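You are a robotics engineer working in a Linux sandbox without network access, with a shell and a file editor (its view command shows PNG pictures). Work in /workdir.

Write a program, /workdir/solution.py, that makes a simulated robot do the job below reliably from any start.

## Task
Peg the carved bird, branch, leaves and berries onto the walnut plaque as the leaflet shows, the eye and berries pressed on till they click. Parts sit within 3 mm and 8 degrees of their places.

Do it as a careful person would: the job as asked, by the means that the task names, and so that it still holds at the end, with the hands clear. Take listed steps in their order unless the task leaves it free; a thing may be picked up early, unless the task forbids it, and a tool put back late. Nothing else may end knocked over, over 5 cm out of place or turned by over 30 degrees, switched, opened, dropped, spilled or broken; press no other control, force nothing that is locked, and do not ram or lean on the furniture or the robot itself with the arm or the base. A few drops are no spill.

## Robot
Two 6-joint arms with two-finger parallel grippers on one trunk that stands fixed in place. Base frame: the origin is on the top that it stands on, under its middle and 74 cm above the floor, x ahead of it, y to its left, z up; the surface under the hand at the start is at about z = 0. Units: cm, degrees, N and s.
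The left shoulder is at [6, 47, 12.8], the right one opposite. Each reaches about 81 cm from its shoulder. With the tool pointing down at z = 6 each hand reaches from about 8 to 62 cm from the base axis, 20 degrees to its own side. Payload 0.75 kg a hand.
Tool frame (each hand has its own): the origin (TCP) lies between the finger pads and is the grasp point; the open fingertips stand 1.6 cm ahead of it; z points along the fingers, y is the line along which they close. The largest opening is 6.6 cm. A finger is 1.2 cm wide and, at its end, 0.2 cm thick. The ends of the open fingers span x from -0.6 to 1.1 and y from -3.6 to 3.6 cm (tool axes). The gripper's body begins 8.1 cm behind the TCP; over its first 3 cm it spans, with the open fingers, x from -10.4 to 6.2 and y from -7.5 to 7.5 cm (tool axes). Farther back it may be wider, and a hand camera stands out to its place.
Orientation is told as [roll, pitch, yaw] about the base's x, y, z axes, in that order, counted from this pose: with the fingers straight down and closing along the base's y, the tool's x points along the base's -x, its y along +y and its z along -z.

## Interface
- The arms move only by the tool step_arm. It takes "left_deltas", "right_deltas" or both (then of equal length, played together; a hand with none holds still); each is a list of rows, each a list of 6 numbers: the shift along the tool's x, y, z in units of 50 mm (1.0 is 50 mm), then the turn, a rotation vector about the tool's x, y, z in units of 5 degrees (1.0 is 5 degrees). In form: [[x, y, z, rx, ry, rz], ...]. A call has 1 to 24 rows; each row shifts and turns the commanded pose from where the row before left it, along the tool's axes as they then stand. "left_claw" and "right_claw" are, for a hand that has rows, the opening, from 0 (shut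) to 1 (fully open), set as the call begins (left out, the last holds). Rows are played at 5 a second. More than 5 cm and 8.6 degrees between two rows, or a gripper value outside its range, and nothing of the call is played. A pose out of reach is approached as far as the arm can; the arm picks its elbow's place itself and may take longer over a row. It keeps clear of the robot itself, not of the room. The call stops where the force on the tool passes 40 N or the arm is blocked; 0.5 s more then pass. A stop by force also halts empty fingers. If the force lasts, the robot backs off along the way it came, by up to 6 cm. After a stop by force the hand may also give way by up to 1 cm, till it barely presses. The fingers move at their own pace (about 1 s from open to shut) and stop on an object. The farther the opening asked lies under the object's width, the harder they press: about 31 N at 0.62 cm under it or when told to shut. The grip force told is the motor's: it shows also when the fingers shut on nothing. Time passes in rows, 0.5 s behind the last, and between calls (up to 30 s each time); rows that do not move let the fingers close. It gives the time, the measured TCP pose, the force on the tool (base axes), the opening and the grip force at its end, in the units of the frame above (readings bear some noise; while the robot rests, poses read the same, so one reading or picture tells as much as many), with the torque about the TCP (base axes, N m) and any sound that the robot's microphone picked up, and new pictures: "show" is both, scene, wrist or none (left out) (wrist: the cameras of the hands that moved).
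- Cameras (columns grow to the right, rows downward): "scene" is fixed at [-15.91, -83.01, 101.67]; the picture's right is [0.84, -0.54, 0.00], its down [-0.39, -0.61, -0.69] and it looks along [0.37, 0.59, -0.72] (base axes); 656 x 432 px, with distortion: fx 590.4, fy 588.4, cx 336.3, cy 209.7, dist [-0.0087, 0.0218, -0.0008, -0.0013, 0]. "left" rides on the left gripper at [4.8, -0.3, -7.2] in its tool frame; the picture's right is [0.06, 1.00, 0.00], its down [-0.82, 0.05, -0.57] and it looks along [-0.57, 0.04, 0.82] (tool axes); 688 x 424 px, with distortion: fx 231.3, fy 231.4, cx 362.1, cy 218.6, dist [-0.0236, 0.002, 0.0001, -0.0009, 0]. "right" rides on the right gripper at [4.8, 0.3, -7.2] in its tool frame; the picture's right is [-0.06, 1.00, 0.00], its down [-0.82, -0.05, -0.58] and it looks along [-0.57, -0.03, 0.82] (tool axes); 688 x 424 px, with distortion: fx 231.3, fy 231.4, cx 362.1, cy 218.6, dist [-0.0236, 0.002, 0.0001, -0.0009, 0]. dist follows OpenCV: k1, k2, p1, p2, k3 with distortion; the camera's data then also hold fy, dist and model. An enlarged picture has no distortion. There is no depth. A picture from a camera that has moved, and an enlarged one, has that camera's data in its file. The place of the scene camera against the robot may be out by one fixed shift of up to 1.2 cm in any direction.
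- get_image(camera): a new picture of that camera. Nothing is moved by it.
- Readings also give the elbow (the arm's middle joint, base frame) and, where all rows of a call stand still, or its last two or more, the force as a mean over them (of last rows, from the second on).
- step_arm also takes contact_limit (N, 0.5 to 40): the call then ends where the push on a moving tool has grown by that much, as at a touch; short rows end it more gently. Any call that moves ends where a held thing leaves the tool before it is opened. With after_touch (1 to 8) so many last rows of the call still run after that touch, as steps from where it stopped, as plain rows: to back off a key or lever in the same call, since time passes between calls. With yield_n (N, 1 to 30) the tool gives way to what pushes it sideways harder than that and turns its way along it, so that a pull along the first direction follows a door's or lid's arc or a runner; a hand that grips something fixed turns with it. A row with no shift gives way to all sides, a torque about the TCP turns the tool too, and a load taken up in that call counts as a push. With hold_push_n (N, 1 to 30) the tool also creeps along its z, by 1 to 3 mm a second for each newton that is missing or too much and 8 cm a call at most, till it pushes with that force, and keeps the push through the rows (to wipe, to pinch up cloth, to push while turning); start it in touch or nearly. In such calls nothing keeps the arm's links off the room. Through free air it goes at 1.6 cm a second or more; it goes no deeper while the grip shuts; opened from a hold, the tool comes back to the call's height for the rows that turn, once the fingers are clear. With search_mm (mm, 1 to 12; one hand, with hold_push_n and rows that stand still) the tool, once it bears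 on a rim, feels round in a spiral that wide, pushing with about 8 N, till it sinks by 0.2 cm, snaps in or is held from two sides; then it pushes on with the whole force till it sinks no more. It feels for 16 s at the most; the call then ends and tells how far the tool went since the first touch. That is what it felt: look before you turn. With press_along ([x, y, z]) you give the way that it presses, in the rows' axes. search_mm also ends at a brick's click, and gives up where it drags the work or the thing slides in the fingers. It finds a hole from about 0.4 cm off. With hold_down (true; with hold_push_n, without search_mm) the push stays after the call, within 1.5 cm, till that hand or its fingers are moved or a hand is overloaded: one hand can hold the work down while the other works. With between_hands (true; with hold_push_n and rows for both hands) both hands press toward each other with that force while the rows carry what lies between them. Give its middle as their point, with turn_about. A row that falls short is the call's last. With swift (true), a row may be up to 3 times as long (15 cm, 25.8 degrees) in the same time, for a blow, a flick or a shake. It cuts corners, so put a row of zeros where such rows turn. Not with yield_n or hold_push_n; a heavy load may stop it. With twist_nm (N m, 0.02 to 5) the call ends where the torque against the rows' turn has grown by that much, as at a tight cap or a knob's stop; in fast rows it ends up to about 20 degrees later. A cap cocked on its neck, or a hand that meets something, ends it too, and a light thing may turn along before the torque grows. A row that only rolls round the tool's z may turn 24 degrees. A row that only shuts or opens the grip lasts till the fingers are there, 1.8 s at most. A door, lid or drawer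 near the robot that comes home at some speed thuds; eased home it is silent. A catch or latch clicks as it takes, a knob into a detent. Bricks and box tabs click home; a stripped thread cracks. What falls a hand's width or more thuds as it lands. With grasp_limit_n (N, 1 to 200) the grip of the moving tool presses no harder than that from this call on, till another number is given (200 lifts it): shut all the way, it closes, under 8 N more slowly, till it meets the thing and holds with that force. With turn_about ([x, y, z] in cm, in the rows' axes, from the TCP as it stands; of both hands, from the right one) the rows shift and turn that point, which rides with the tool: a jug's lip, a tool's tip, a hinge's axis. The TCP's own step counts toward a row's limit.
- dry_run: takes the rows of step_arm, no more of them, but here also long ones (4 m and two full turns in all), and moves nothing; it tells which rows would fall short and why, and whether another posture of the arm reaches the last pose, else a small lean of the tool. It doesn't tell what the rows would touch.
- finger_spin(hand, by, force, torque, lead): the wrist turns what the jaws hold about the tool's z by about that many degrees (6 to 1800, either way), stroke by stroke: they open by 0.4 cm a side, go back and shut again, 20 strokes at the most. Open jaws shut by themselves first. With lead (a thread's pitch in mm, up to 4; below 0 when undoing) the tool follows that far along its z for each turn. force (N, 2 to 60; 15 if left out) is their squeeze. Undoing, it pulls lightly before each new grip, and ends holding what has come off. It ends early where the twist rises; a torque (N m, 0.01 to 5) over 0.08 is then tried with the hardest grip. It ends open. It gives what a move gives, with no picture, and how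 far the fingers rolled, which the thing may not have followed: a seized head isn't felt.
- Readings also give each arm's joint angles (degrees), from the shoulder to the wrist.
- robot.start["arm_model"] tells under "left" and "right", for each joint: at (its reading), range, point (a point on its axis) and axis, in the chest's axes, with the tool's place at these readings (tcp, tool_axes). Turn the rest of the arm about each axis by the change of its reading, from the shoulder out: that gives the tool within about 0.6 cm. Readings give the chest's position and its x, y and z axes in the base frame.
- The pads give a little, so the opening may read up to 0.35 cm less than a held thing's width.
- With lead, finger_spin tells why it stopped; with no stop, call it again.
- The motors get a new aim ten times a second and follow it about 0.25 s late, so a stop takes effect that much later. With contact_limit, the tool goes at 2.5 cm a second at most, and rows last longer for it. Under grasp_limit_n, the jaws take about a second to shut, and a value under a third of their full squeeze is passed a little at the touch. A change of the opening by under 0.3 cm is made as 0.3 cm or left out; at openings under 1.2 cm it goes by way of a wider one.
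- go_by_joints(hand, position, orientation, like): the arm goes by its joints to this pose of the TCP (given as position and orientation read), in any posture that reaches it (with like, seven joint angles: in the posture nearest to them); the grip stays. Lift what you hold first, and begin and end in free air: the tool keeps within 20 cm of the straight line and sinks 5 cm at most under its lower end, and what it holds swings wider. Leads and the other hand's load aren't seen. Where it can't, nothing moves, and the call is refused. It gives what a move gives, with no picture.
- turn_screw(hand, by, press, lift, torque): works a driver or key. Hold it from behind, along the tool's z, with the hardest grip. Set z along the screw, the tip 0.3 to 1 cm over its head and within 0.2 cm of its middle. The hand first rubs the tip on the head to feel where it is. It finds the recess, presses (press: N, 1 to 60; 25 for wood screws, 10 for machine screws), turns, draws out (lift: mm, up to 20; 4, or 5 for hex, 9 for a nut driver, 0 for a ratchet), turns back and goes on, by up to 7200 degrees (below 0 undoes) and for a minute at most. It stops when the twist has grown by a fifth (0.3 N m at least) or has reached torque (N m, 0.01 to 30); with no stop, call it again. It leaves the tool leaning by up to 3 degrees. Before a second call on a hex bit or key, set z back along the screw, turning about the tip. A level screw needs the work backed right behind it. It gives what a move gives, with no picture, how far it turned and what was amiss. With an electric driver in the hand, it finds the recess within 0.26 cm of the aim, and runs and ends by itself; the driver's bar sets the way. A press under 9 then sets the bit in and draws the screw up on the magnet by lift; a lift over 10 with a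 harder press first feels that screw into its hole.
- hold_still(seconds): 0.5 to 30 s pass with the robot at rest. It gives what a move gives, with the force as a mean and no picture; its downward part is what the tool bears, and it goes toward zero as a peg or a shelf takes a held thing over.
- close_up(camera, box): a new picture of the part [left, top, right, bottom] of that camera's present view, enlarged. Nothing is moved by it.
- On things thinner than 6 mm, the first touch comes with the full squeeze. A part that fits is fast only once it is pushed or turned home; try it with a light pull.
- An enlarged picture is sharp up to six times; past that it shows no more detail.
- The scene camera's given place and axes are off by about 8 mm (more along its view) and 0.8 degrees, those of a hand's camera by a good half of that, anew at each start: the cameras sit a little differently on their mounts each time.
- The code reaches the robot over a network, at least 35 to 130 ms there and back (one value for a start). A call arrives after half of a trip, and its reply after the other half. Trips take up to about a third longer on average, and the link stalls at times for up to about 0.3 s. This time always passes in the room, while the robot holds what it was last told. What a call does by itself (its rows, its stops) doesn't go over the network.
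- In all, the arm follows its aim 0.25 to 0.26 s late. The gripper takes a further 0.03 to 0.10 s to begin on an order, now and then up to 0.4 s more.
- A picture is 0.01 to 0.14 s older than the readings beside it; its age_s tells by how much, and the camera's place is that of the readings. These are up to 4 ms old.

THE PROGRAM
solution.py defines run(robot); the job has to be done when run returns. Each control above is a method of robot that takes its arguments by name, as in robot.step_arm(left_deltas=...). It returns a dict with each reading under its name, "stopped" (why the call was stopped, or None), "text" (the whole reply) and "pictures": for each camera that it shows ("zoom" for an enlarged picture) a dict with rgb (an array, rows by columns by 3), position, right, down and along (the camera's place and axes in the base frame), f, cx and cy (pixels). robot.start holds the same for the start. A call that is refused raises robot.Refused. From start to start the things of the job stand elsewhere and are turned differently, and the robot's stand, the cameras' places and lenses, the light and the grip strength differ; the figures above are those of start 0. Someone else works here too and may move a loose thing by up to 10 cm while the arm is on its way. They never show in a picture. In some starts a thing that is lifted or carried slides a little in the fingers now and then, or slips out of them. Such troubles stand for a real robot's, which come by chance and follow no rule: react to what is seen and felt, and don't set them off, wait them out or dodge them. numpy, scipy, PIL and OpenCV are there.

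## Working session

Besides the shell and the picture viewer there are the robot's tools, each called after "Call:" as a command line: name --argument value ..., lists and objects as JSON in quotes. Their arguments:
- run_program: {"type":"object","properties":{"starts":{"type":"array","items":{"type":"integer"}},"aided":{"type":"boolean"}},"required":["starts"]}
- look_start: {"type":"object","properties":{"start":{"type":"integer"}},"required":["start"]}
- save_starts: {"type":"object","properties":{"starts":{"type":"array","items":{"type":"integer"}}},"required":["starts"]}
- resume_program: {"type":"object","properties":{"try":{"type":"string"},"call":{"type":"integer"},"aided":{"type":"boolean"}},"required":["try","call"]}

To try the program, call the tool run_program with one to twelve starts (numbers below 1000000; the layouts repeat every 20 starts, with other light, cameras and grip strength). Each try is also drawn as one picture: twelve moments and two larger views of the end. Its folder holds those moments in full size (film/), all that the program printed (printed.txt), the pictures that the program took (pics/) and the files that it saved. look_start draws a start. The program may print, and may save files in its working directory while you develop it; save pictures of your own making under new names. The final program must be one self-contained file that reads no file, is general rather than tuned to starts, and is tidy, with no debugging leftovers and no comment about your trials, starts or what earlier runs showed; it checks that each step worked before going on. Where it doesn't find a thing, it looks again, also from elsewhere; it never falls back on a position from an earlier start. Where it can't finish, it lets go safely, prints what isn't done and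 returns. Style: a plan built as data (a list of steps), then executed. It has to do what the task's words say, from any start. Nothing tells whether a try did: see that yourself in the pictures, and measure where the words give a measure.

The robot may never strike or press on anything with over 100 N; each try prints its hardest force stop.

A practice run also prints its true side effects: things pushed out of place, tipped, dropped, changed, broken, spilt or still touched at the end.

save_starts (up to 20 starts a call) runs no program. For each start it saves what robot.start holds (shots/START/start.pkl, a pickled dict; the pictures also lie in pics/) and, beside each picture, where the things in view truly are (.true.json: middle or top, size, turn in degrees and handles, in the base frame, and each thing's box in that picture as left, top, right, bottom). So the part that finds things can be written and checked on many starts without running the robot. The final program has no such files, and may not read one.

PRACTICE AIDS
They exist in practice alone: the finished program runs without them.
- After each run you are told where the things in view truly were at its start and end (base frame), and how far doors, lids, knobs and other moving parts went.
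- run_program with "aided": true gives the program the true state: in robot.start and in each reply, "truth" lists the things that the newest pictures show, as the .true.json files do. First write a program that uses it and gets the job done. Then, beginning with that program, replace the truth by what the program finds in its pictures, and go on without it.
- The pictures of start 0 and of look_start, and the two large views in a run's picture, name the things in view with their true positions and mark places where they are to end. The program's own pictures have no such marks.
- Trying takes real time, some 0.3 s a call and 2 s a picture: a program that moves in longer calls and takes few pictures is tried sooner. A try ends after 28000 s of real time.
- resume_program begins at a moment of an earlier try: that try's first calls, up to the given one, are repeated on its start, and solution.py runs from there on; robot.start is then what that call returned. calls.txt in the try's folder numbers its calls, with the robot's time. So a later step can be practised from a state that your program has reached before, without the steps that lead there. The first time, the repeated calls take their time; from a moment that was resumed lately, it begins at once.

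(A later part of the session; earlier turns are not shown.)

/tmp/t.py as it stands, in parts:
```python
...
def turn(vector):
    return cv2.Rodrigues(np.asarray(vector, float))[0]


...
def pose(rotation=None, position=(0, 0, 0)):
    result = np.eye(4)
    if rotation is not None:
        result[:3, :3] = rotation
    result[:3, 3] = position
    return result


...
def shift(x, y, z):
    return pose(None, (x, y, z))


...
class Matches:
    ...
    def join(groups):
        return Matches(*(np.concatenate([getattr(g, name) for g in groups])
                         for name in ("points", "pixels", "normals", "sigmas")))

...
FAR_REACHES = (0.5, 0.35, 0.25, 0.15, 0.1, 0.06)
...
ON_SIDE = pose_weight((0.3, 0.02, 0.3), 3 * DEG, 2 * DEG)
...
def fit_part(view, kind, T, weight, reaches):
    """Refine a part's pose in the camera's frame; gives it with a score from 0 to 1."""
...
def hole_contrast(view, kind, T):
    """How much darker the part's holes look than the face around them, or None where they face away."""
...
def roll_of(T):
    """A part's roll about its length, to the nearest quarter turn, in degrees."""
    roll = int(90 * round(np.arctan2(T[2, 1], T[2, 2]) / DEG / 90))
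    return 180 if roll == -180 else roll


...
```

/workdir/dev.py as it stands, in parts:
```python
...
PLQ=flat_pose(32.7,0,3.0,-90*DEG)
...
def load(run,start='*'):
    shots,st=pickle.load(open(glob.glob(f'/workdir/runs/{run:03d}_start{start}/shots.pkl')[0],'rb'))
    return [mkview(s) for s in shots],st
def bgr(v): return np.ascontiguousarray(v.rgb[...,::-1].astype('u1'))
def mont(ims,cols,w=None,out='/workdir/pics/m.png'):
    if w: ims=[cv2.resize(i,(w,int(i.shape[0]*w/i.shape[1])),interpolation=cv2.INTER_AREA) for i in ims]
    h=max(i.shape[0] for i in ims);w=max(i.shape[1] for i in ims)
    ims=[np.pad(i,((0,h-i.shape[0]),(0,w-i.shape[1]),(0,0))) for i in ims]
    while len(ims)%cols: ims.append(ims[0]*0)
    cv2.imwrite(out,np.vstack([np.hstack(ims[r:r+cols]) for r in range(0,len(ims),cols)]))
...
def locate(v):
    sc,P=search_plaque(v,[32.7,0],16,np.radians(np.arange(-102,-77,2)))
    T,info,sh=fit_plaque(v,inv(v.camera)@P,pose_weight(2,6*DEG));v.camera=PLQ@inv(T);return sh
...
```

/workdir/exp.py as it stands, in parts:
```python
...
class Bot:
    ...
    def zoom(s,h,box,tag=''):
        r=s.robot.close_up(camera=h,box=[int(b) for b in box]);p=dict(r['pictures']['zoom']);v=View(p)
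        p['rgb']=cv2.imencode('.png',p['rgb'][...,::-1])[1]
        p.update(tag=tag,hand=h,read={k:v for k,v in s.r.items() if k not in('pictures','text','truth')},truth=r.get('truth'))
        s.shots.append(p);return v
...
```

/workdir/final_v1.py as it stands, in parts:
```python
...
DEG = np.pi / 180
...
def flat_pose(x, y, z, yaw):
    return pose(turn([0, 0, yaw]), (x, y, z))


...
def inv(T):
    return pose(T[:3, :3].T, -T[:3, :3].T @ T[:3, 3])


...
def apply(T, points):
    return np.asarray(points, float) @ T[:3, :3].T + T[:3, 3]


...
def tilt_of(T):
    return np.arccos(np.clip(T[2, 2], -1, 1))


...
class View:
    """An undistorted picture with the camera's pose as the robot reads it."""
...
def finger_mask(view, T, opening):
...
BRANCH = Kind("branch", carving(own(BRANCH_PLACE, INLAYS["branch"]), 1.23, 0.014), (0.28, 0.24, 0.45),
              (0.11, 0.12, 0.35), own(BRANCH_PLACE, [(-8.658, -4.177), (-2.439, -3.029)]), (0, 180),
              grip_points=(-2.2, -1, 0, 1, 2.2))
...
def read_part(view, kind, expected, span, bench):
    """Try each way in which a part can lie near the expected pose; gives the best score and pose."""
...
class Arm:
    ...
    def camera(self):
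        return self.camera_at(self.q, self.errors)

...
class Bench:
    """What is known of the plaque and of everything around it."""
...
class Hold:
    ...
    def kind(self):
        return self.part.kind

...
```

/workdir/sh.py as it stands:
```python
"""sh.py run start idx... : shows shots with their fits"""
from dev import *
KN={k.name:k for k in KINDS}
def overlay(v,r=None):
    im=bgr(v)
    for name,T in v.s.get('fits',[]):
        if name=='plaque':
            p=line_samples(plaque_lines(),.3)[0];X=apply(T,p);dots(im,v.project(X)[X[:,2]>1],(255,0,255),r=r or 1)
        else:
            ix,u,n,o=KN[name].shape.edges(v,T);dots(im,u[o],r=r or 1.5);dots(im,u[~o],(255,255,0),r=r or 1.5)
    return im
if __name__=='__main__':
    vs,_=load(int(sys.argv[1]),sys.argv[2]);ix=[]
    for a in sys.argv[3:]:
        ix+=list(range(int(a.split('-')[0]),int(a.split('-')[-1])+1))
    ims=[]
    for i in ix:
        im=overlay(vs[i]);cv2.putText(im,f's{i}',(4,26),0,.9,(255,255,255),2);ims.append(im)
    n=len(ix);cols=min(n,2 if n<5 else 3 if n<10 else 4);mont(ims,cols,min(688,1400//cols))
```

Call:
run_program --starts '[72]'

```text
start 72: the program ran to its end; ended at 154 s after 106 calls; force stops 0; side effects: none; picture: runs/038_start72/film.png
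truly, at the start (base frame, cm): carved branch middle [49.1, -19.2, 2.0], turned -85.0 degrees; carved bird body middle [28.0, 21.4, 2.4], turned -171.0 degrees; carved tail middle [30.7, 31.8, 2.0], turned -15.0 degrees; carved wing middle [47.7, 35.1, 1.9], turned -13.0 degrees; carved leaf middle [18.8, -9.3, 0.8], turned -85.0 degrees; carved leaf middle [24.7, -29.5, 2.0], turned -98.0 degrees; carved leaf middle [15.8, -24.1, 0.8], turned 50.0 degrees; carved leaf middle [23.7, -17.3, 2.0], turned -121.0 degrees; carved leaf middle [32.9, -20.8, 2.0], turned 28.0 degrees; eye bead middle [38.1, 19.0, 1.7], turned 167.0 degrees; wooden berry middle [47.0, -6.6, 2.0], turned -108.0 degrees; wooden berry middle [45.6, -33.1, 2.0], turned -55.0 degrees; wooden berry middle [33.0, -26.8, 2.0], turned 85.0 degrees; walnut plaque middle [32.7, 0.0, 2.6], turned -90.0 degrees; bird plaque project board middle [36.2, 0.0, 1.0], turned -90.0 degrees; leaflet middle [63.9, -0.1, 13.3], turned -89.0 degrees
truly, at the end (base frame, cm): carved branch middle [28.9, 5.4, 3.8], turned -89.0 degrees; carved bird body middle [28.0, 21.4, 2.4], turned -171.0 degrees; carved tail middle [30.7, 31.8, 2.0], turned -15.0 degrees; carved wing middle [47.7, 35.1, 1.9], turned -13.0 degrees; carved leaf middle [18.8, -9.3, 0.8], turned -85.0 degrees; carved leaf middle [24.7, -29.5, 2.0], turned -98.0 degrees; carved leaf middle [15.8, -24.1, 0.8], turned 50.0 degrees; carved leaf middle [23.7, -17.3, 2.0], turned -121.0 degrees; carved leaf middle [32.9, -20.8, 2.0], turned 28.0 degrees; eye bead middle [38.1, 19.0, 1.7], turned 167.0 degrees; wooden berry middle [47.0, -6.6, 2.0], turned -108.0 degrees; wooden berry middle [45.6, -33.1, 2.0], turned -55.0 degrees; wooden berry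 middle [33.0, -26.8, 2.0], turned 85.0 degrees; walnut plaque middle [32.7, -0.1, 2.6], turned -90.0 degrees; bird plaque project board middle [36.2, 0.0, 1.0], turned -90.0 degrees; leaflet middle [63.9, -0.1, 13.3], turned -89.0 degrees
```

```bash
cd /workdir && sed -n 62,104p runs/037_start72/calls.txt | tr '\n' ';'; echo; sed -n '/MOVE/,$p' runs/038_start72/log.txt | sed 's/  */ /g' | cut -c1-150 | tail -32; python - <<'EOF'
import json,numpy as np
for n in (99,102,105,106,123):
    j=json.load(open(f'/workdir/runs/037_start72/pics/{n:03d}_zoom.json'));print(n,{k:j[k] for k in j if k in('position','along','right','time_s')})
EOF
```

```text
62 118.5 s step_arm;63 118.6 s close_up;64 122.6 s step_arm;65 122.7 s close_up;66 124.3 s step_arm;67 124.4 s close_up;68 125.8 s step_arm;69 127.2 s step_arm;70 128.0 s step_arm;71 128.8 s step_arm;72 129.6 s step_arm;73 130.4 s step_arm;74 131.2 s step_arm;75 132.0 s step_arm;76 132.8 s step_arm;77 133.6 s step_arm;78 134.4 s step_arm;79 135.6 s step_arm;80 137.2 s step_arm;81 137.3 s close_up;82 140.7 s step_arm;83 140.8 s close_up;84 140.9 s close_up;85 142.4 s step_arm;86 142.4 s close_up;87 142.7 s close_up;88 143.5 s step_arm;89 144.3 s step_arm;90 145.1 s step_arm;91 145.9 s step_arm;92 146.8 s step_arm;93 147.6 s step_arm;94 148.3 s step_arm;95 149.2 s step_arm;96 150.0 s step_arm;97 151.4 s step_arm;98 152.2 s step_arm;99 154.3 s step_arm;100 158.1 s step_arm;101 161.3 s step_arm;102 161.4 s close_up;103 164.4 s step_arm;104 164.5 s close_up;
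[72 s27 121s] steer [-1.7 0.8 -6.4] [ 0.2 -0.9 -0. ] [-6.3 -1.5 4. ] lag [-0.2 -0.1 -0. 0.2 0. -0.4]
[73 s27 122s] steer [-2.5 0.4 -5.8] [ 0. -0.6 -0. ] [4.7 1.2 4.8] lag [-0.1 -0.2 0.4 0.1 -0.1 -0.2]
[74 s27 123s] steer [-1.7 0.7 -4.3] [ 0. -0.7 0.1] [6.2 0.5 4.5] lag [ 0. -0.3 0.6 0.1 -0.2 -0.4]
[75 s27 124s] steer [-0.4 0.9 -2.5] [ 0.1 -0.8 0.1] [7. 1.7 2.6] lag [ 0.1 -0.5 0.6 0.1 -0.2 -0.3]
[76 s27 125s] steer [ 0.6 1. -1.1] [ 0.2 -0.8 0.1] [5.1 0.1 4.6] lag [ 0.1 -0.2 0.3 0.2 -0.1 -0.3]
[78 s27 126s] gripped 1.73 of 1.76 [-0. 0.2 -0.7]mm [-0.4 -0.1 0.4]deg
[80 s28 128s] track branch 0.83 [-0.5 0.5 0.2]mm [0.2 0.1 0.3]deg
[82 s29 132s] track branch 0.82 [-0.6 -0. -0.3]mm [-0. 0.1 -0. ]deg
[83 s30 132s] plaque 0.93 [ 0.1 -0.3 -0.2]mm [ 0. 0. -0.]deg
[85 s31 134s] track branch 0.81 [ 0.1 -0. -0. ]mm [ 0. -0. 0.]deg
[86 s32 134s] plaque 0.94 [ 0.3 -0.2 0.3]mm [ 0. 0. -0.1]deg
[86 s32 134s] steer [ 0.1 0.1 -15.8] [ 0.7 0.1 -0.1] [2.5 3.1 6.8] lag [ 0. 0. 0.8 1.3 -0.4 -1.1]
[87 s32 135s] steer [ 1.2 -0.4 -13.7] [ 0.3 -0. -0.3] [3.1 3.5 6.2] lag [ 0. 0.1 0.5 0.4 -0.2 -0.2]
[88 s32 135s] steer [ 1.7 -0.4 -11.6] [ 0.3 -0. -0.4] [1.6 2.6 7. ] lag [-0.1 0.1 0.4 0.3 -0.1 -0.1]
[89 s32 136s] steer [ 1.3 0. -10.6] [ 0.3 -0. -0.4] [2.3 4.2 6.7] lag [-0.2 0.1 0.1 0.1 0.1 0.1]
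[90 s32 137s] steer [ 0.4 1. -8.4] [ 0.5 -0.2 -0.3] [-5. -6.1 4.8] lag [-0.2 -0. -0. 0.1 0.2 0. ]
[91 s32 138s] steer [ 0.3 1. -8.1] [ 0.5 -0.2 -0.3] [ -9.2 -10.6 3.1] lag [-0.1 0.1 -0.3 -0. 0.3 0.2]
[92 s32 139s] steer [ 0.3 1.1 -7.9] [ 0.5 -0.2 -0.2] [ -8.5 -12.6 3.9] lag [-0.1 0.2 -0.5 -0.1 0.3 0.3]
[93 s32 139s] steer [ 0.2 1. -7.9] [ 0.5 -0.2 -0.2] [ -9.6 -11.1 3.4] lag [-0.1 0.3 -0.7 -0.2 0.3 0.5]
[94 s32 140s] steer [-0.6 0.3 -7.7] [ 0.5 -0.2 -0.2] [-11.8 -13.9 3.9] lag [-0. 0.2 -0.6 -0.2 0.3 0.5]
[95 s32 141s] steer [-0.9 -0. -7.4] [ 0.5 -0.3 -0.1] [-10.8 -14.5 1.9] lag [ 0. 0.1 -0.5 -0.2 0.3 0.4]
[96 s32 142s] steer [-0.9 -0.1 -7.4] [ 0.6 -0.3 -0.1] [ -9.7 -13.2 2.7] lag [ 0.1 0.1 -0.3 -0. 0.2 0.2]
[97 s32 143s] steer [-0.9 -0.2 -7.4] [ 0.6 -0.3 -0.1] [ -5.9 -10.4 3.4] lag [ 0.1 -0. -0.2 0. 0.1 0.2]
[98 s32 144s] steer [-0.8 -0.6 -7.4] [ 0.6 -0.3 -0.1] [ -5.6 -10.2 4.5] lag [ 0.1 -0.1 0. 0.1 0. 0.1]
[99 s32 144s] steer [-0.7 -0.8 -7.3] [ 0.5 -0.4 -0.1] [-5. -7.9 5.2] lag [ 0.1 0.1 0.1 0.2 -0.2 -0.2]
[101 s32 146s] bear 4 [29.08 5.75 3.05] [0.8 4.8 5.6] 0
[102 s32 148s] bear 8 [29.04 5.67 2.86] [-3.9 3.8 9.4] 0
[102 s32 148s] entered branch (0, 0, 0) -0.17 [0.6 1.5 1.7] [-3.9 3.8 9.4]
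[107 s33 154s] plaque 0.64 [ 1.2 0.1 -0.4]mm [0. 0. 0.2]deg
[108 s34 154s] track branch 0.88 [-0.1 0.1 -0.5]mm [-0. 0.1 0.3]deg
[108 s34 154s] seat branch [ 0.8 0.1 -0.5 -0. 0.1 0.3]
[108 s34 154s] DONE branch
99 {'position': [46.37, -26.78, 12.2], 'right': [-0.9601, 0.0231, 0.2786], 'along': [-0.2054, 0.6177, -0.7591]}
102 {'position': [29.67, -1.59, 15.21], 'right': [-0.9991, -0.0413, -0.0001], 'along': [-0.0271, 0.6584, -0.7522]}
105 {'position': [29.62, -1.56, 13.95], 'right': [-0.9991, -0.0419, 0.001], 'along': [-0.0287, 0.6676, -0.744]}
106 {'position': [29.62, -1.56, 13.95], 'right': [-0.9991, -0.0419, 0.0011], 'along': [-0.0287, 0.6675, -0.7441]}
123 {'position': [30.01, 5.03, 23.66], 'right': [0.6619, 0.7487, -0.0352], 'along': [0.2774, -0.2883, -0.9165]}
```

```bash
cd /workdir && cat > solution.py <<'EOF'
def run(robot):
    print([l for l in robot.start["text"].splitlines() if not l.startswith(("left", "chest"))])
    robot.close_up(camera="right", box=[220, 60, 500, 340])
EOF
```

```text
(no output)
```

Call:
resume_program --try "037_start72" --call 95

```text
start 72: the program ran to its end; ended at 149 s after 1 calls; force stops 0; side effects: pl branch is still touched; picture: runs/039_start72/film.png
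truly, at the start (base frame, cm): carved branch middle [49.1, -19.2, 2.0], turned -85.0 degrees; carved bird body middle [28.0, 21.4, 2.4], turned -171.0 degrees; carved tail middle [30.7, 31.8, 2.0], turned -15.0 degrees; carved wing middle [47.7, 35.1, 1.9], turned -13.0 degrees; carved leaf middle [18.8, -9.3, 0.8], turned -85.0 degrees; carved leaf middle [24.7, -29.5, 2.0], turned -98.0 degrees; carved leaf middle [15.8, -24.1, 0.8], turned 50.0 degrees; carved leaf middle [23.7, -17.3, 2.0], turned -121.0 degrees; carved leaf middle [32.9, -20.8, 2.0], turned 28.0 degrees; eye bead middle [38.1, 19.0, 1.7], turned 167.0 degrees; wooden berry middle [47.0, -6.6, 2.0], turned -108.0 degrees; wooden berry middle [45.6, -33.1, 2.0], turned -55.0 degrees; wooden berry middle [33.0, -26.8, 2.0], turned 85.0 degrees; walnut plaque middle [32.7, 0.0, 2.6], turned -90.0 degrees; bird plaque project board middle [36.2, 0.0, 1.0], turned -90.0 degrees; leaflet middle [63.9, -0.1, 13.3], turned -89.0 degrees
truly, at the end (base frame, cm): carved branch middle [29.0, 5.9, 4.8], turned -90.0 degrees; carved bird body middle [28.0, 21.4, 2.4], turned -171.0 degrees; carved tail middle [30.7, 31.8, 2.0], turned -15.0 degrees; carved wing middle [47.7, 35.1, 1.9], turned -13.0 degrees; carved leaf middle [18.8, -9.3, 0.8], turned -85.0 degrees; carved leaf middle [15.8, -24.1, 0.8], turned 50.0 degrees; carved leaf middle [23.7, -17.3, 2.0], turned -121.0 degrees; carved leaf middle [32.9, -20.8, 2.0], turned 28.0 degrees; eye bead middle [38.1, 19.0, 1.7], turned 167.0 degrees; wooden berry middle [47.0, -6.6, 2.0], turned -108.0 degrees; wooden berry middle [45.6, -33.1, 2.0], turned -55.0 degrees; wooden berry middle [33.0, -26.8, 2.0], turned 85.0 degrees; walnut plaque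 middle [32.7, 0.0, 2.6], turned -90.0 degrees; bird plaque project board middle [36.2, 0.0, 1.0], turned -90.0 degrees; leaflet middle [63.9, -0.1, 13.3], turned -89.0 degrees
['time_s: 149.2', 'right_position: [29.47, 4.14, 7.01]', 'right_orientation: [-1.1, -8.2, 95.8]', 'right_contact_force: [12.1, 24.1, 9.3]', 'right_torque: [-0.34, 0.09, 0.01]', 'right_gripper_width: 1.56', 'right_finger_force: 32.2', 'right_joint angles: [64.1, 40.6, 0.0, 58.9, 3.5, 72.9, -32.5]', 'right_elbow: [16.51, -25.39, 31.69]', "right joints allow a turn about the tool's z of: [200.0, -140.0]"]
```

Call:
resume_program --try "037_start72" --call 96

```text
start 72: the program ran to its end; ended at 150 s after 1 calls; force stops 0; side effects: pl branch is still touched; picture: runs/040_start72/film.png
truly, at the start (base frame, cm): carved branch middle [49.1, -19.2, 2.0], turned -85.0 degrees; carved bird body middle [28.0, 21.4, 2.4], turned -171.0 degrees; carved tail middle [30.7, 31.8, 2.0], turned -15.0 degrees; carved wing middle [47.7, 35.1, 1.9], turned -13.0 degrees; carved leaf middle [18.8, -9.3, 0.8], turned -85.0 degrees; carved leaf middle [24.7, -29.5, 2.0], turned -98.0 degrees; carved leaf middle [15.8, -24.1, 0.8], turned 50.0 degrees; carved leaf middle [23.7, -17.3, 2.0], turned -121.0 degrees; carved leaf middle [32.9, -20.8, 2.0], turned 28.0 degrees; eye bead middle [38.1, 19.0, 1.7], turned 167.0 degrees; wooden berry middle [47.0, -6.6, 2.0], turned -108.0 degrees; wooden berry middle [45.6, -33.1, 2.0], turned -55.0 degrees; wooden berry middle [33.0, -26.8, 2.0], turned 85.0 degrees; walnut plaque middle [32.7, 0.0, 2.6], turned -90.0 degrees; bird plaque project board middle [36.2, 0.0, 1.0], turned -90.0 degrees; leaflet middle [63.9, -0.1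, 13.3], turned -89.0 degrees
truly, at the end (base frame, cm): carved branch middle [28.8, 5.7, 4.7], turned -90.0 degrees; carved bird body middle [28.0, 21.4, 2.4], turned -171.0 degrees; carved tail middle [30.7, 31.8, 2.0], turned -15.0 degrees; carved wing middle [47.7, 35.1, 1.9], turned -13.0 degrees; carved leaf middle [18.8, -9.3, 0.8], turned -85.0 degrees; carved leaf middle [15.8, -24.1, 0.8], turned 50.0 degrees; carved leaf middle [23.7, -17.3, 2.0], turned -121.0 degrees; eye bead middle [38.1, 19.0, 1.7], turned 167.0 degrees; wooden berry middle [47.0, -6.6, 2.0], turned -108.0 degrees; wooden berry middle [45.6, -33.1, 2.0], turned -55.0 degrees; wooden berry middle [33.0, -26.8, 2.0], turned 85.0 degrees; walnut plaque middle [32.7, 0.0, 2.6], turned -90.0 degrees; bird plaque project board middle [36.2, 0.0, 1.0], turned -90.0 degrees; leaflet middle [63.9, -0.1, 13.3], turned -89.0 degrees
['time_s: 150.0', 'right_position: [29.36, 3.97, 7.01]', 'right_orientation: [-0.8, -7.8, 96.2]', 'right_contact_force: [-1.8, -4.3, 1.4]', 'right_torque: [0.37, -0.26, 0.0]', 'right_gripper_width: 1.56', 'right_finger_force: 32.2', 'right_joint angles: [64.1, 40.6, 0.0, 58.9, 3.6, 73.5, -32.8]', 'right_elbow: [16.51, -25.39, 31.69]', "right joints allow a turn about the tool's z of: [200.0, -140.0]"]
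```

```bash
cd /workdir && cp final_v1.py solution.py && ls runs/039_start72/pics runs/040_start72/pics | tr '\n' ' ' && python - <<'EOF'
import cv2,glob,numpy as np
ims=[cv2.imread(sorted(glob.glob(f'/workdir/runs/{r}_start72/pics/*zoom.png'))[-1]) for r in ('039','040')]
ims=[cv2.resize(i,(600,int(600*i.shape[0]/i.shape[1]))) for i in ims]
cv2.imwrite('/workdir/pics/m.png',np.hstack(ims))
EOF
```

```text
runs/039_start72/pics: 117_zoom.json 117_zoom.png  runs/040_start72/pics: 119_zoom.json 119_zoom.png 
```

View /workdir/pics/m.png

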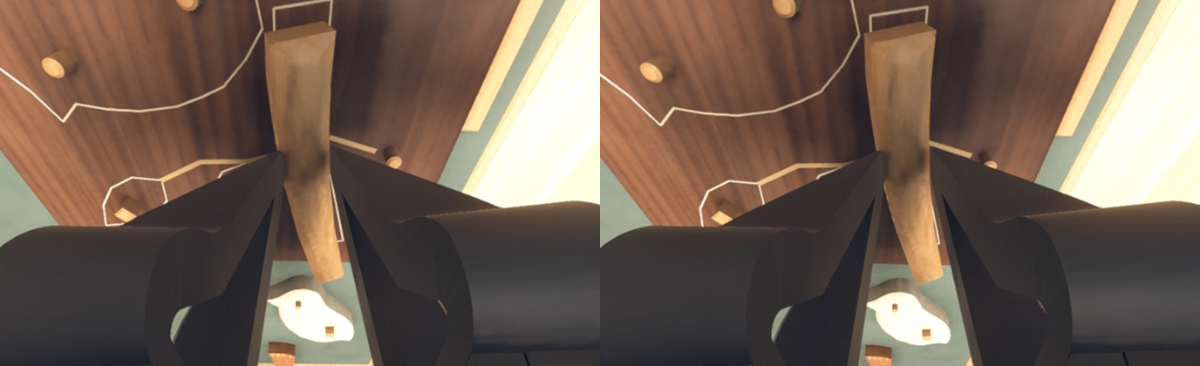

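```bash
cd /workdir && cat > solution.py <<'EOF'
def run(robot):
    print([l for l in robot.start["text"].splitlines() if not l.startswith(("left", "chest"))])
    robot.close_up(camera="right", box=[220, 60, 500, 340])
EOF
grep -n "inspect\|MOVE\|track\|gripped" runs/038_start72/log.txt | head -8 | cut -c1-150
```

```text
4:[59 s26 104s] inspect 0.93 branch at [ 49.3 -18.8   1.9] yaw -77 tilt 0
5:[59 s26 104s] MOVE branch 4.99 right final [28.  -0.2 20.7]mm [-169.1    0.    61.6]deg 2.96
6:[62 s27 112s] track branch 0.84 [-0.6 -0.  -0.2]mm [ 0.   0.1 -0.1]deg
20:[78 s27 126s] gripped 1.73 of 1.76 [-0.   0.2 -0.7]mm [-0.4 -0.1  0.4]deg
21:[80 s28 128s] track branch 0.83 [-0.5  0.5  0.2]mm [0.2 0.1 0.3]deg
22:[82 s29 132s] track branch 0.82 [-0.6 -0.  -0.3]mm [-0.   0.1 -0. ]deg
24:[85 s31 134s] track branch 0.81 [ 0.1 -0.  -0. ]mm [ 0. -0.  0.]deg
44:[108 s34 154s] track branch 0.88 [-0.1  0.1 -0.5]mm [-0.   0.1  0.3]deg
```

Call:
resume_program --try "037_start72" --call 79

```text
start 72: the program ran to its end; ended at 136 s after 1 calls; force stops 0; side effects: pl branch is still touched; picture: runs/041_start72/film.png
truly, at the start (base frame, cm): carved branch middle [49.1, -19.2, 2.0], turned -85.0 degrees; carved bird body middle [28.0, 21.4, 2.4], turned -171.0 degrees; carved tail middle [30.7, 31.8, 2.0], turned -15.0 degrees; carved wing middle [47.7, 35.1, 1.9], turned -13.0 degrees; carved leaf middle [18.8, -9.3, 0.8], turned -85.0 degrees; carved leaf middle [24.7, -29.5, 2.0], turned -98.0 degrees; carved leaf middle [15.8, -24.1, 0.8], turned 50.0 degrees; carved leaf middle [23.7, -17.3, 2.0], turned -121.0 degrees; carved leaf middle [32.9, -20.8, 2.0], turned 28.0 degrees; eye bead middle [38.1, 19.0, 1.7], turned 167.0 degrees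; wooden berry middle [47.0, -6.6, 2.0], turned -108.0 degrees; wooden berry middle [45.6, -33.1, 2.0], turned -55.0 degrees; wooden berry middle [33.0, -26.8, 2.0], turned 85.0 degrees; walnut plaque middle [32.7, 0.0, 2.6], turned -90.0 degrees; bird plaque project board middle [36.2, 0.0, 1.0], turned -90.0 degrees; leaflet middle [63.9, -0.1, 13.3], turned -89.0 degrees
truly, at the end (base frame, cm): carved branch middle [43.6, -19.8, 2.0], turned -93.0 degrees; carved bird body middle [28.0, 21.4, 2.4], turned -171.0 degrees; carved tail middle [30.7, 31.8, 2.0], turned -15.0 degrees; carved wing middle [47.7, 35.1, 1.9], turned -13.0 degrees; carved leaf middle [18.8, -9.3, 0.8], turned -85.0 degrees; carved leaf middle [24.7, -29.5, 2.0], turned -98.0 degrees; carved leaf middle [15.8, -24.1, 0.8], turned 50.0 degrees; carved leaf middle [23.7, -17.3, 2.0], turned -121.0 degrees; carved leaf middle [32.9, -20.8, 2.0], turned 28.0 degrees; eye bead middle [38.1, 19.0, 1.7], turned 167.0 degrees; wooden berry middle [47.0, -6.6, 2.0], turned -108.0 degrees; wooden berry middle [45.6, -33.1, 2.0], turned -55.0 degrees; wooden berry middle [33.0, -26.8, 2.0], turned 85.0 degrees; bird plaque project board middle [36.2, 0.0, 1.0], turned -90.0 degrees; walnut plaque middle [32.7, 0.0, 2.6], turned -90.0 degrees; duster middle [28.5, -44.2, 1.9], its own corners [[37.2, -44.5, 0.1], [25.9, -50.6, 0.1], [28.7, -39.4, 0.1], [35.0, -42.8, 3.6]], 17% lying open
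['time_s: 135.6', 'right_position: [44.53, -21.48, 3.98]', 'right_orientation: [14.9, -4.1, 91.6]', 'right_contact_force: [11.9, 5.1, 0.2]', 'right_mean force: [12.75, 6.59, 0.27]', 'right_torque: [-0.13, 0.21, 0.05]', 'right_gripper_width: 1.58', 'right_finger_force: 32.0', 'right_joint angles: [29.1, 34.8, 0.0, 76.3, 10.5, 80.6, -65.9]', 'right_elbow: [25.19, -36.29, 33.99]', "right joints allow a turn about the tool's z of: [240.0, -110.0]"]
```

Call:
resume_program --try "037_start72" --call 92

```text
start 72: the program ran to its end; ended at 147 s after 1 calls; force stops 0; side effects: pl branch is still touched; picture: runs/042_start72/film.png
truly, at the start (base frame, cm): carved branch middle [49.1, -19.2, 2.0], turned -85.0 degrees; carved bird body middle [28.0, 21.4, 2.4], turned -171.0 degrees; carved tail middle [30.7, 31.8, 2.0], turned -15.0 degrees; carved wing middle [47.7, 35.1, 1.9], turned -13.0 degrees; carved leaf middle [18.8, -9.3, 0.8], turned -85.0 degrees; carved leaf middle [24.7, -29.5, 2.0], turned -98.0 degrees; carved leaf middle [15.8, -24.1, 0.8], turned 50.0 degrees; carved leaf middle [23.7, -17.3, 2.0], turned -121.0 degrees; carved leaf middle [32.9, -20.8, 2.0], turned 28.0 degrees; eye bead middle [38.1, 19.0, 1.7], turned 167.0 degrees; wooden berry middle [47.0, -6.6, 2.0], turned -108.0 degrees; wooden berry middle [45.6, -33.1, 2.0], turned -55.0 degrees; wooden berry middle [33.0, -26.8, 2.0], turned 85.0 degrees; walnut plaque middle [32.7, 0.0, 2.6], turned -90.0 degrees; bird plaque project board middle [36.2, 0.0, 1.0], turned -90.0 degrees; leaflet middle [63.9, -0.1, 13.3], turned -89.0 degrees
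truly, at the end (base frame, cm): carved branch middle [29.0, 5.9, 4.8], turned -90.0 degrees; carved bird body middle [28.0, 21.4, 2.4], turned -171.0 degrees; carved tail middle [30.7, 31.8, 2.0], turned -15.0 degrees; carved wing middle [47.7, 35.1, 1.9], turned -13.0 degrees; carved leaf middle [18.8, -9.3, 0.8], turned -85.0 degrees; carved leaf middle [15.8, -24.1, 0.8], turned 50.0 degrees; carved leaf middle [23.7, -17.3, 2.0], turned -121.0 degrees; eye bead middle [38.1, 19.0, 1.7], turned 167.0 degrees; wooden berry middle [47.0, -6.6, 2.0], turned -108.0 degrees; wooden berry middle [45.6, -33.1, 2.0], turned -55.0 degrees; wooden berry middle [33.0, -26.8, 2.0], turned 85.0 degrees; walnut plaque middle [32.7, 0.0, 2.6], turned -90.0 degrees; bird plaque project board middle [36.2, 0.0, 1.0], turned -90.0 degrees; leaflet middle [63.9, -0.1, 13.3], turned -89.0 degrees
['time_s: 146.8', 'right_position: [29.5, 4.15, 7.02]', 'right_orientation: [-0.7, -7.5, 95.9]', 'right_contact_force: [7.6, 15.1, 4.1]', 'right_torque: [-0.35, 0.08, 0.03]', 'right_gripper_width: 1.56', 'right_finger_force: 32.2', 'right_joint angles: [64.1, 41.3, 0.0, 57.6, 3.4, 74.4, -32.5]', 'right_elbow: [16.61, -25.19, 31.39]', "right joints allow a turn about the tool's z of: [200.0, -140.0]"]
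```

```bash
cd /workdir && cp final_v1.py solution.py && cat > t5.py <<'EOF'
from dev import *
import dev
vs,_=load(38,'72');ref=vs[27]
def pic(n):
    j=json.load(open(f'runs/037_start72/pics/{n:03d}_zoom.json'));j['rgb']=cv2.imread(f'runs/037_start72/pics/{n:03d}_zoom.png')[...,::-1]
    v=View(j);v.camera=v.read@inv(ref.read)@ref.camera;v.mat=ref.mat;v.hidden=finger_mask(v,ref.s['fingers'],6.6);v.s={'fits':[]};return v
def where(kind,T): return f'{np.round(apply(T,kind.shape.middle),1)} y{np.arctan2(T[1,0],T[0,0])/DEG:.0f} t{tilt_of(T)/DEG:.0f}'
if __name__=='__main__':
    from sh import overlay
    b=Bench(PLQ);ims=[]
    E=flat_pose(43.6,-19.8,1.2,-86*DEG)
    for n in (71,75,79,81,83):
        v=pic(n);print(n,np.round(v.camera[:3,3],1),np.round(v.camera[:3,2],2),np.round(v.camera[:3,0],2))
        sc,T=read_part(v,BRANCH,E,1.5,b);print('  ',round(sc,2),where(BRANCH,T));v.s['fits']=[('branch',inv(v.camera)@T)];ims.append(overlay(v))
    mont(ims,3,460)
EOF
python t5.py; sed -n 55,62p runs/037_start72/calls.txt | tr '\n' ';'
```

```text
71 [ 49.3 -19.6  22.1] [ 0.18 -0.43 -0.89] [ 0.9   0.44 -0.03]
   0.93 [ 49.  -20.3   1.7] y-77 t6
75 [ 52.  -30.4   8.7] [-0.18  0.95 -0.26] [-0.98 -0.17  0.05]
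   0.91 [ 43.7 -19.3   1.9] y-87 t0
79 [ 48.7 -18.5  22.3] [-0.36  0.25 -0.9 ] [-0.56 -0.83 -0.01]
   0.94 [ 43.7 -19.2   2.1] y-87 t0
81 [ 46.  -26.5  14.6] [-0.09  0.72 -0.69] [-0.99  0.    0.14]
   0.96 [ 44.1 -19.5   2. ] y-87 t0
83 [ 47.5 -26.7  12.9] [-0.27  0.68 -0.68] [-0.93  0.01  0.37]
   0.8 [ 44.3 -19.9   2.4] y-86 t7
55 94.8 s close_up;56 105.2 s step_arm;57 105.3 s close_up;58 111.3 s step_arm;59 113.3 s step_arm;60 113.4 s close_up;61 114.3 s step_arm;62 118.5 s step_arm;
```

View /workdir/pics/m.png

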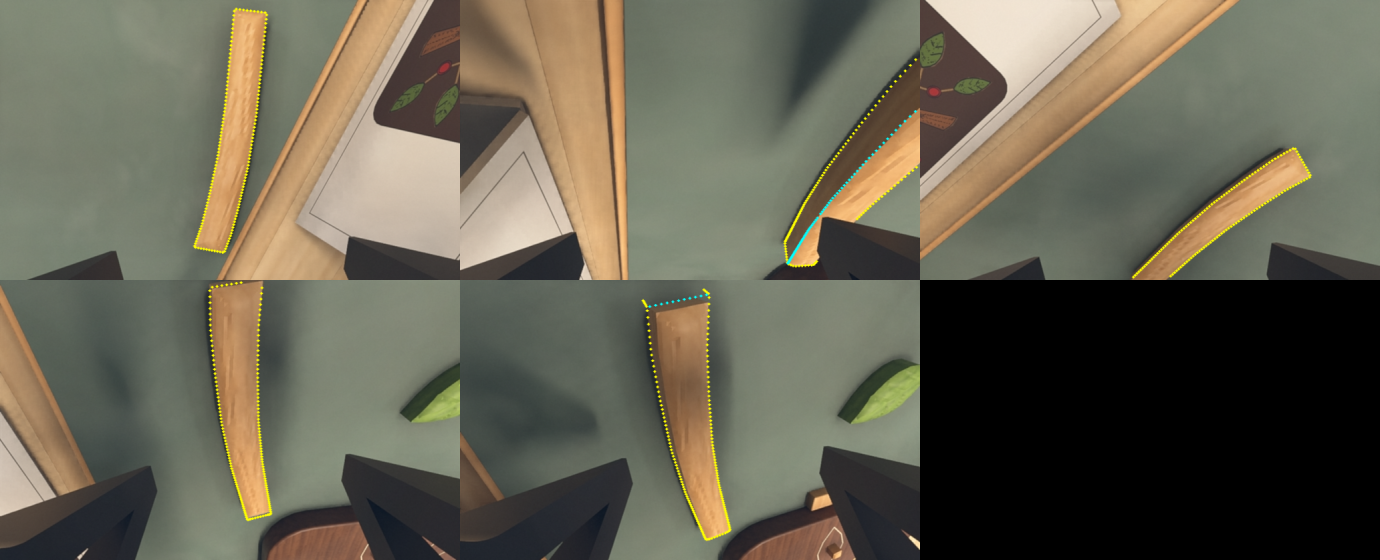

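```bash
cd /workdir && cat > t6.py <<'EOF'
from t5 import *
import dev
b=Bench(PLQ);BRANCH.rolls=(0,180,90,-90);dev.VERBOSE=1
E=flat_pose(28.9,5.6,3.0,-83*DEG)
for n in (123,125,130,136):
    v=pic(n);sh=locate(v);v.hidden=finger_mask(v,ref.s['fingers'],6.6)
    res=[]
    for roll,yaw in product((90,-90),(-82,98)):
        R=turn([0,0,yaw*DEG])@turn([0,0,7.2*DEG*0])@turn([roll*DEG,0,0])
        best=None
        for dy in (-8,0,8):
            G=pose(turn([0,0,dy*DEG])@R,(27.4,5.3,4.0))@shift(*-BRANCH.shape.middle)
            T,sc=fit_part(v,BRANCH,inv(v.camera)@G,ON_SIDE,FAR_REACHES)
            if best is None or sc>best[0]: best=sc,T
        sc,T=best;h=hole_contrast(v,BRANCH,T);W=v.camera@T
        res.append(f'r{roll} y{yaw}: {sc:.2f} h{h if h is None else round(h,2)} up{np.round(W[:2,2],1)} z{apply(W,BRANCH.shape.middle)[2]:.1f}')
    print(n,round(sh,2),np.round(v.camera[:3,3]),' | '.join(res))
    dev.VERBOSE=0;sc,T=read_part(v,BRANCH,E,3,b);print('    read',round(sc,2),where(BRANCH,T),roll_of(T),np.round(T[:2,2],1))
EOF
python t6.py
```

```text
123 0.8 [29.  5. 24.] r90 y-82: 0.41 hNone up[-1.  -0.1] z4.0 | r90 y98: 0.48 hNone up[1.  0.1] z4.0 | r-90 y-82: 0.41 hNone up[1.  0.1] z4.0 | r-90 y98: 0.35 hNone up[-1.  -0.1] z4.0
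    read 0.74 [27.5  5.5  4.1] y98 t90 90 [1.  0.1]
125 0.84 [29.  5. 27.] r90 y-82: 0.47 hNone up[-1.  -0.1] z4.0 | r90 y98: 0.71 hNone up[1.  0.1] z4.0 | r-90 y-82: 0.72 hNone up[1.  0.1] z4.0 | r-90 y98: 0.37 hNone up[-1.  -0.1] z4.0
    read 0.76 [27.5  5.5  4.1] y98 t91 90 [1.  0.1]
130 0.78 [28.  6. 24.] r90 y-82: 0.40 hNone up[-1.  -0.1] z4.0 | r90 y98: 0.64 hNone up[1.  0.1] z4.0 | r-90 y-82: 0.30 hNone up[1.  0.2] z4.0 | r-90 y98: 0.36 hNone up[-1.  -0.1] z4.0
    read 0.7 [27.5  5.6  4.2] y98 t87 90 [1.  0.1]
136 0.78 [28.  6. 24.] r90 y-82: 0.41 hNone up[-1.  -0.1] z4.0 | r90 y98: 0.69 hNone up[1.  0.1] z4.0 | r-90 y-82: 0.50 hNone up[1.  0.1] z4.1 | r-90 y98: 0.35 hNone up[-1.  -0.1] z4.0
    read 0.7 [27.5  5.6  4.2] y98 t87 90 [1.  0.1]
```

Call:
save_starts --starts '[72]'

```text
shots/72: start.pkl, pics/000_scene.true.json, pics/000_right.true.json, pics/000_left.true.json
```

```bash
cd /workdir && cat > t7.py <<'EOF'
from t5 import *
from sh import overlay
ims=[]
for n in (130,):
    v=pic(n);sh=locate(v);v.hidden=finger_mask(v,ref.s['fingers'],6.6)
    def crop(im): return cv2.resize(im[150:280,140:530],None,fx=1.75,fy=1.75,interpolation=cv2.INTER_CUBIC)
    ims.append(crop(bgr(v)))
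    for roll,yaw in product((90,-90),(-82,98)):
        best=None
        for dy,dp,dr in product((-3,3),(-3,0,3),(-13,0,13)):
            R=Rotation.from_euler('xyz',[roll+dr,dp,yaw+dy],degrees=True).as_matrix()
            G=pose(R,(27.4,5.3,4.0))@shift(*-BRANCH.shape.middle)
            T,sc=fit_part(v,BRANCH,inv(v.camera)@G,ON_SIDE,FAR_REACHES)
            if best is None or sc>best[0]: best=sc,T
        sc,T=best;W=v.camera@T;v.s['fits']=[('branch',T)];im=crop(overlay(v,.8))
        e=np.round(Rotation.from_matrix(W[:3,:3]).as_euler('xyz',degrees=True));print(roll,yaw,round(sc,2),e,np.round(apply(W,BRANCH.shape.middle),2),apply(W,BRANCH.shape.corners)[:,2].min().round(2))
        cv2.putText(im,f'r{roll} y{yaw} {sc:.2f}',(4,20),0,.6,(255,255,255),2);ims.append(im)
mont(ims,2)
EOF
python t7.py
```

```text
90 -82 0.79 [ 83.   4. -83.] [27.4   5.38  3.94] 2.69
90 98 0.8 [86.  5. 97.] [27.49  5.43  3.92] 2.57
-90 -82 0.7 [-85.  -2. -83.] [27.45  5.48  3.89] 2.71
-90 98 0.8 [-82.  -1.  97.] [27.43  5.33  3.91] 2.68
```

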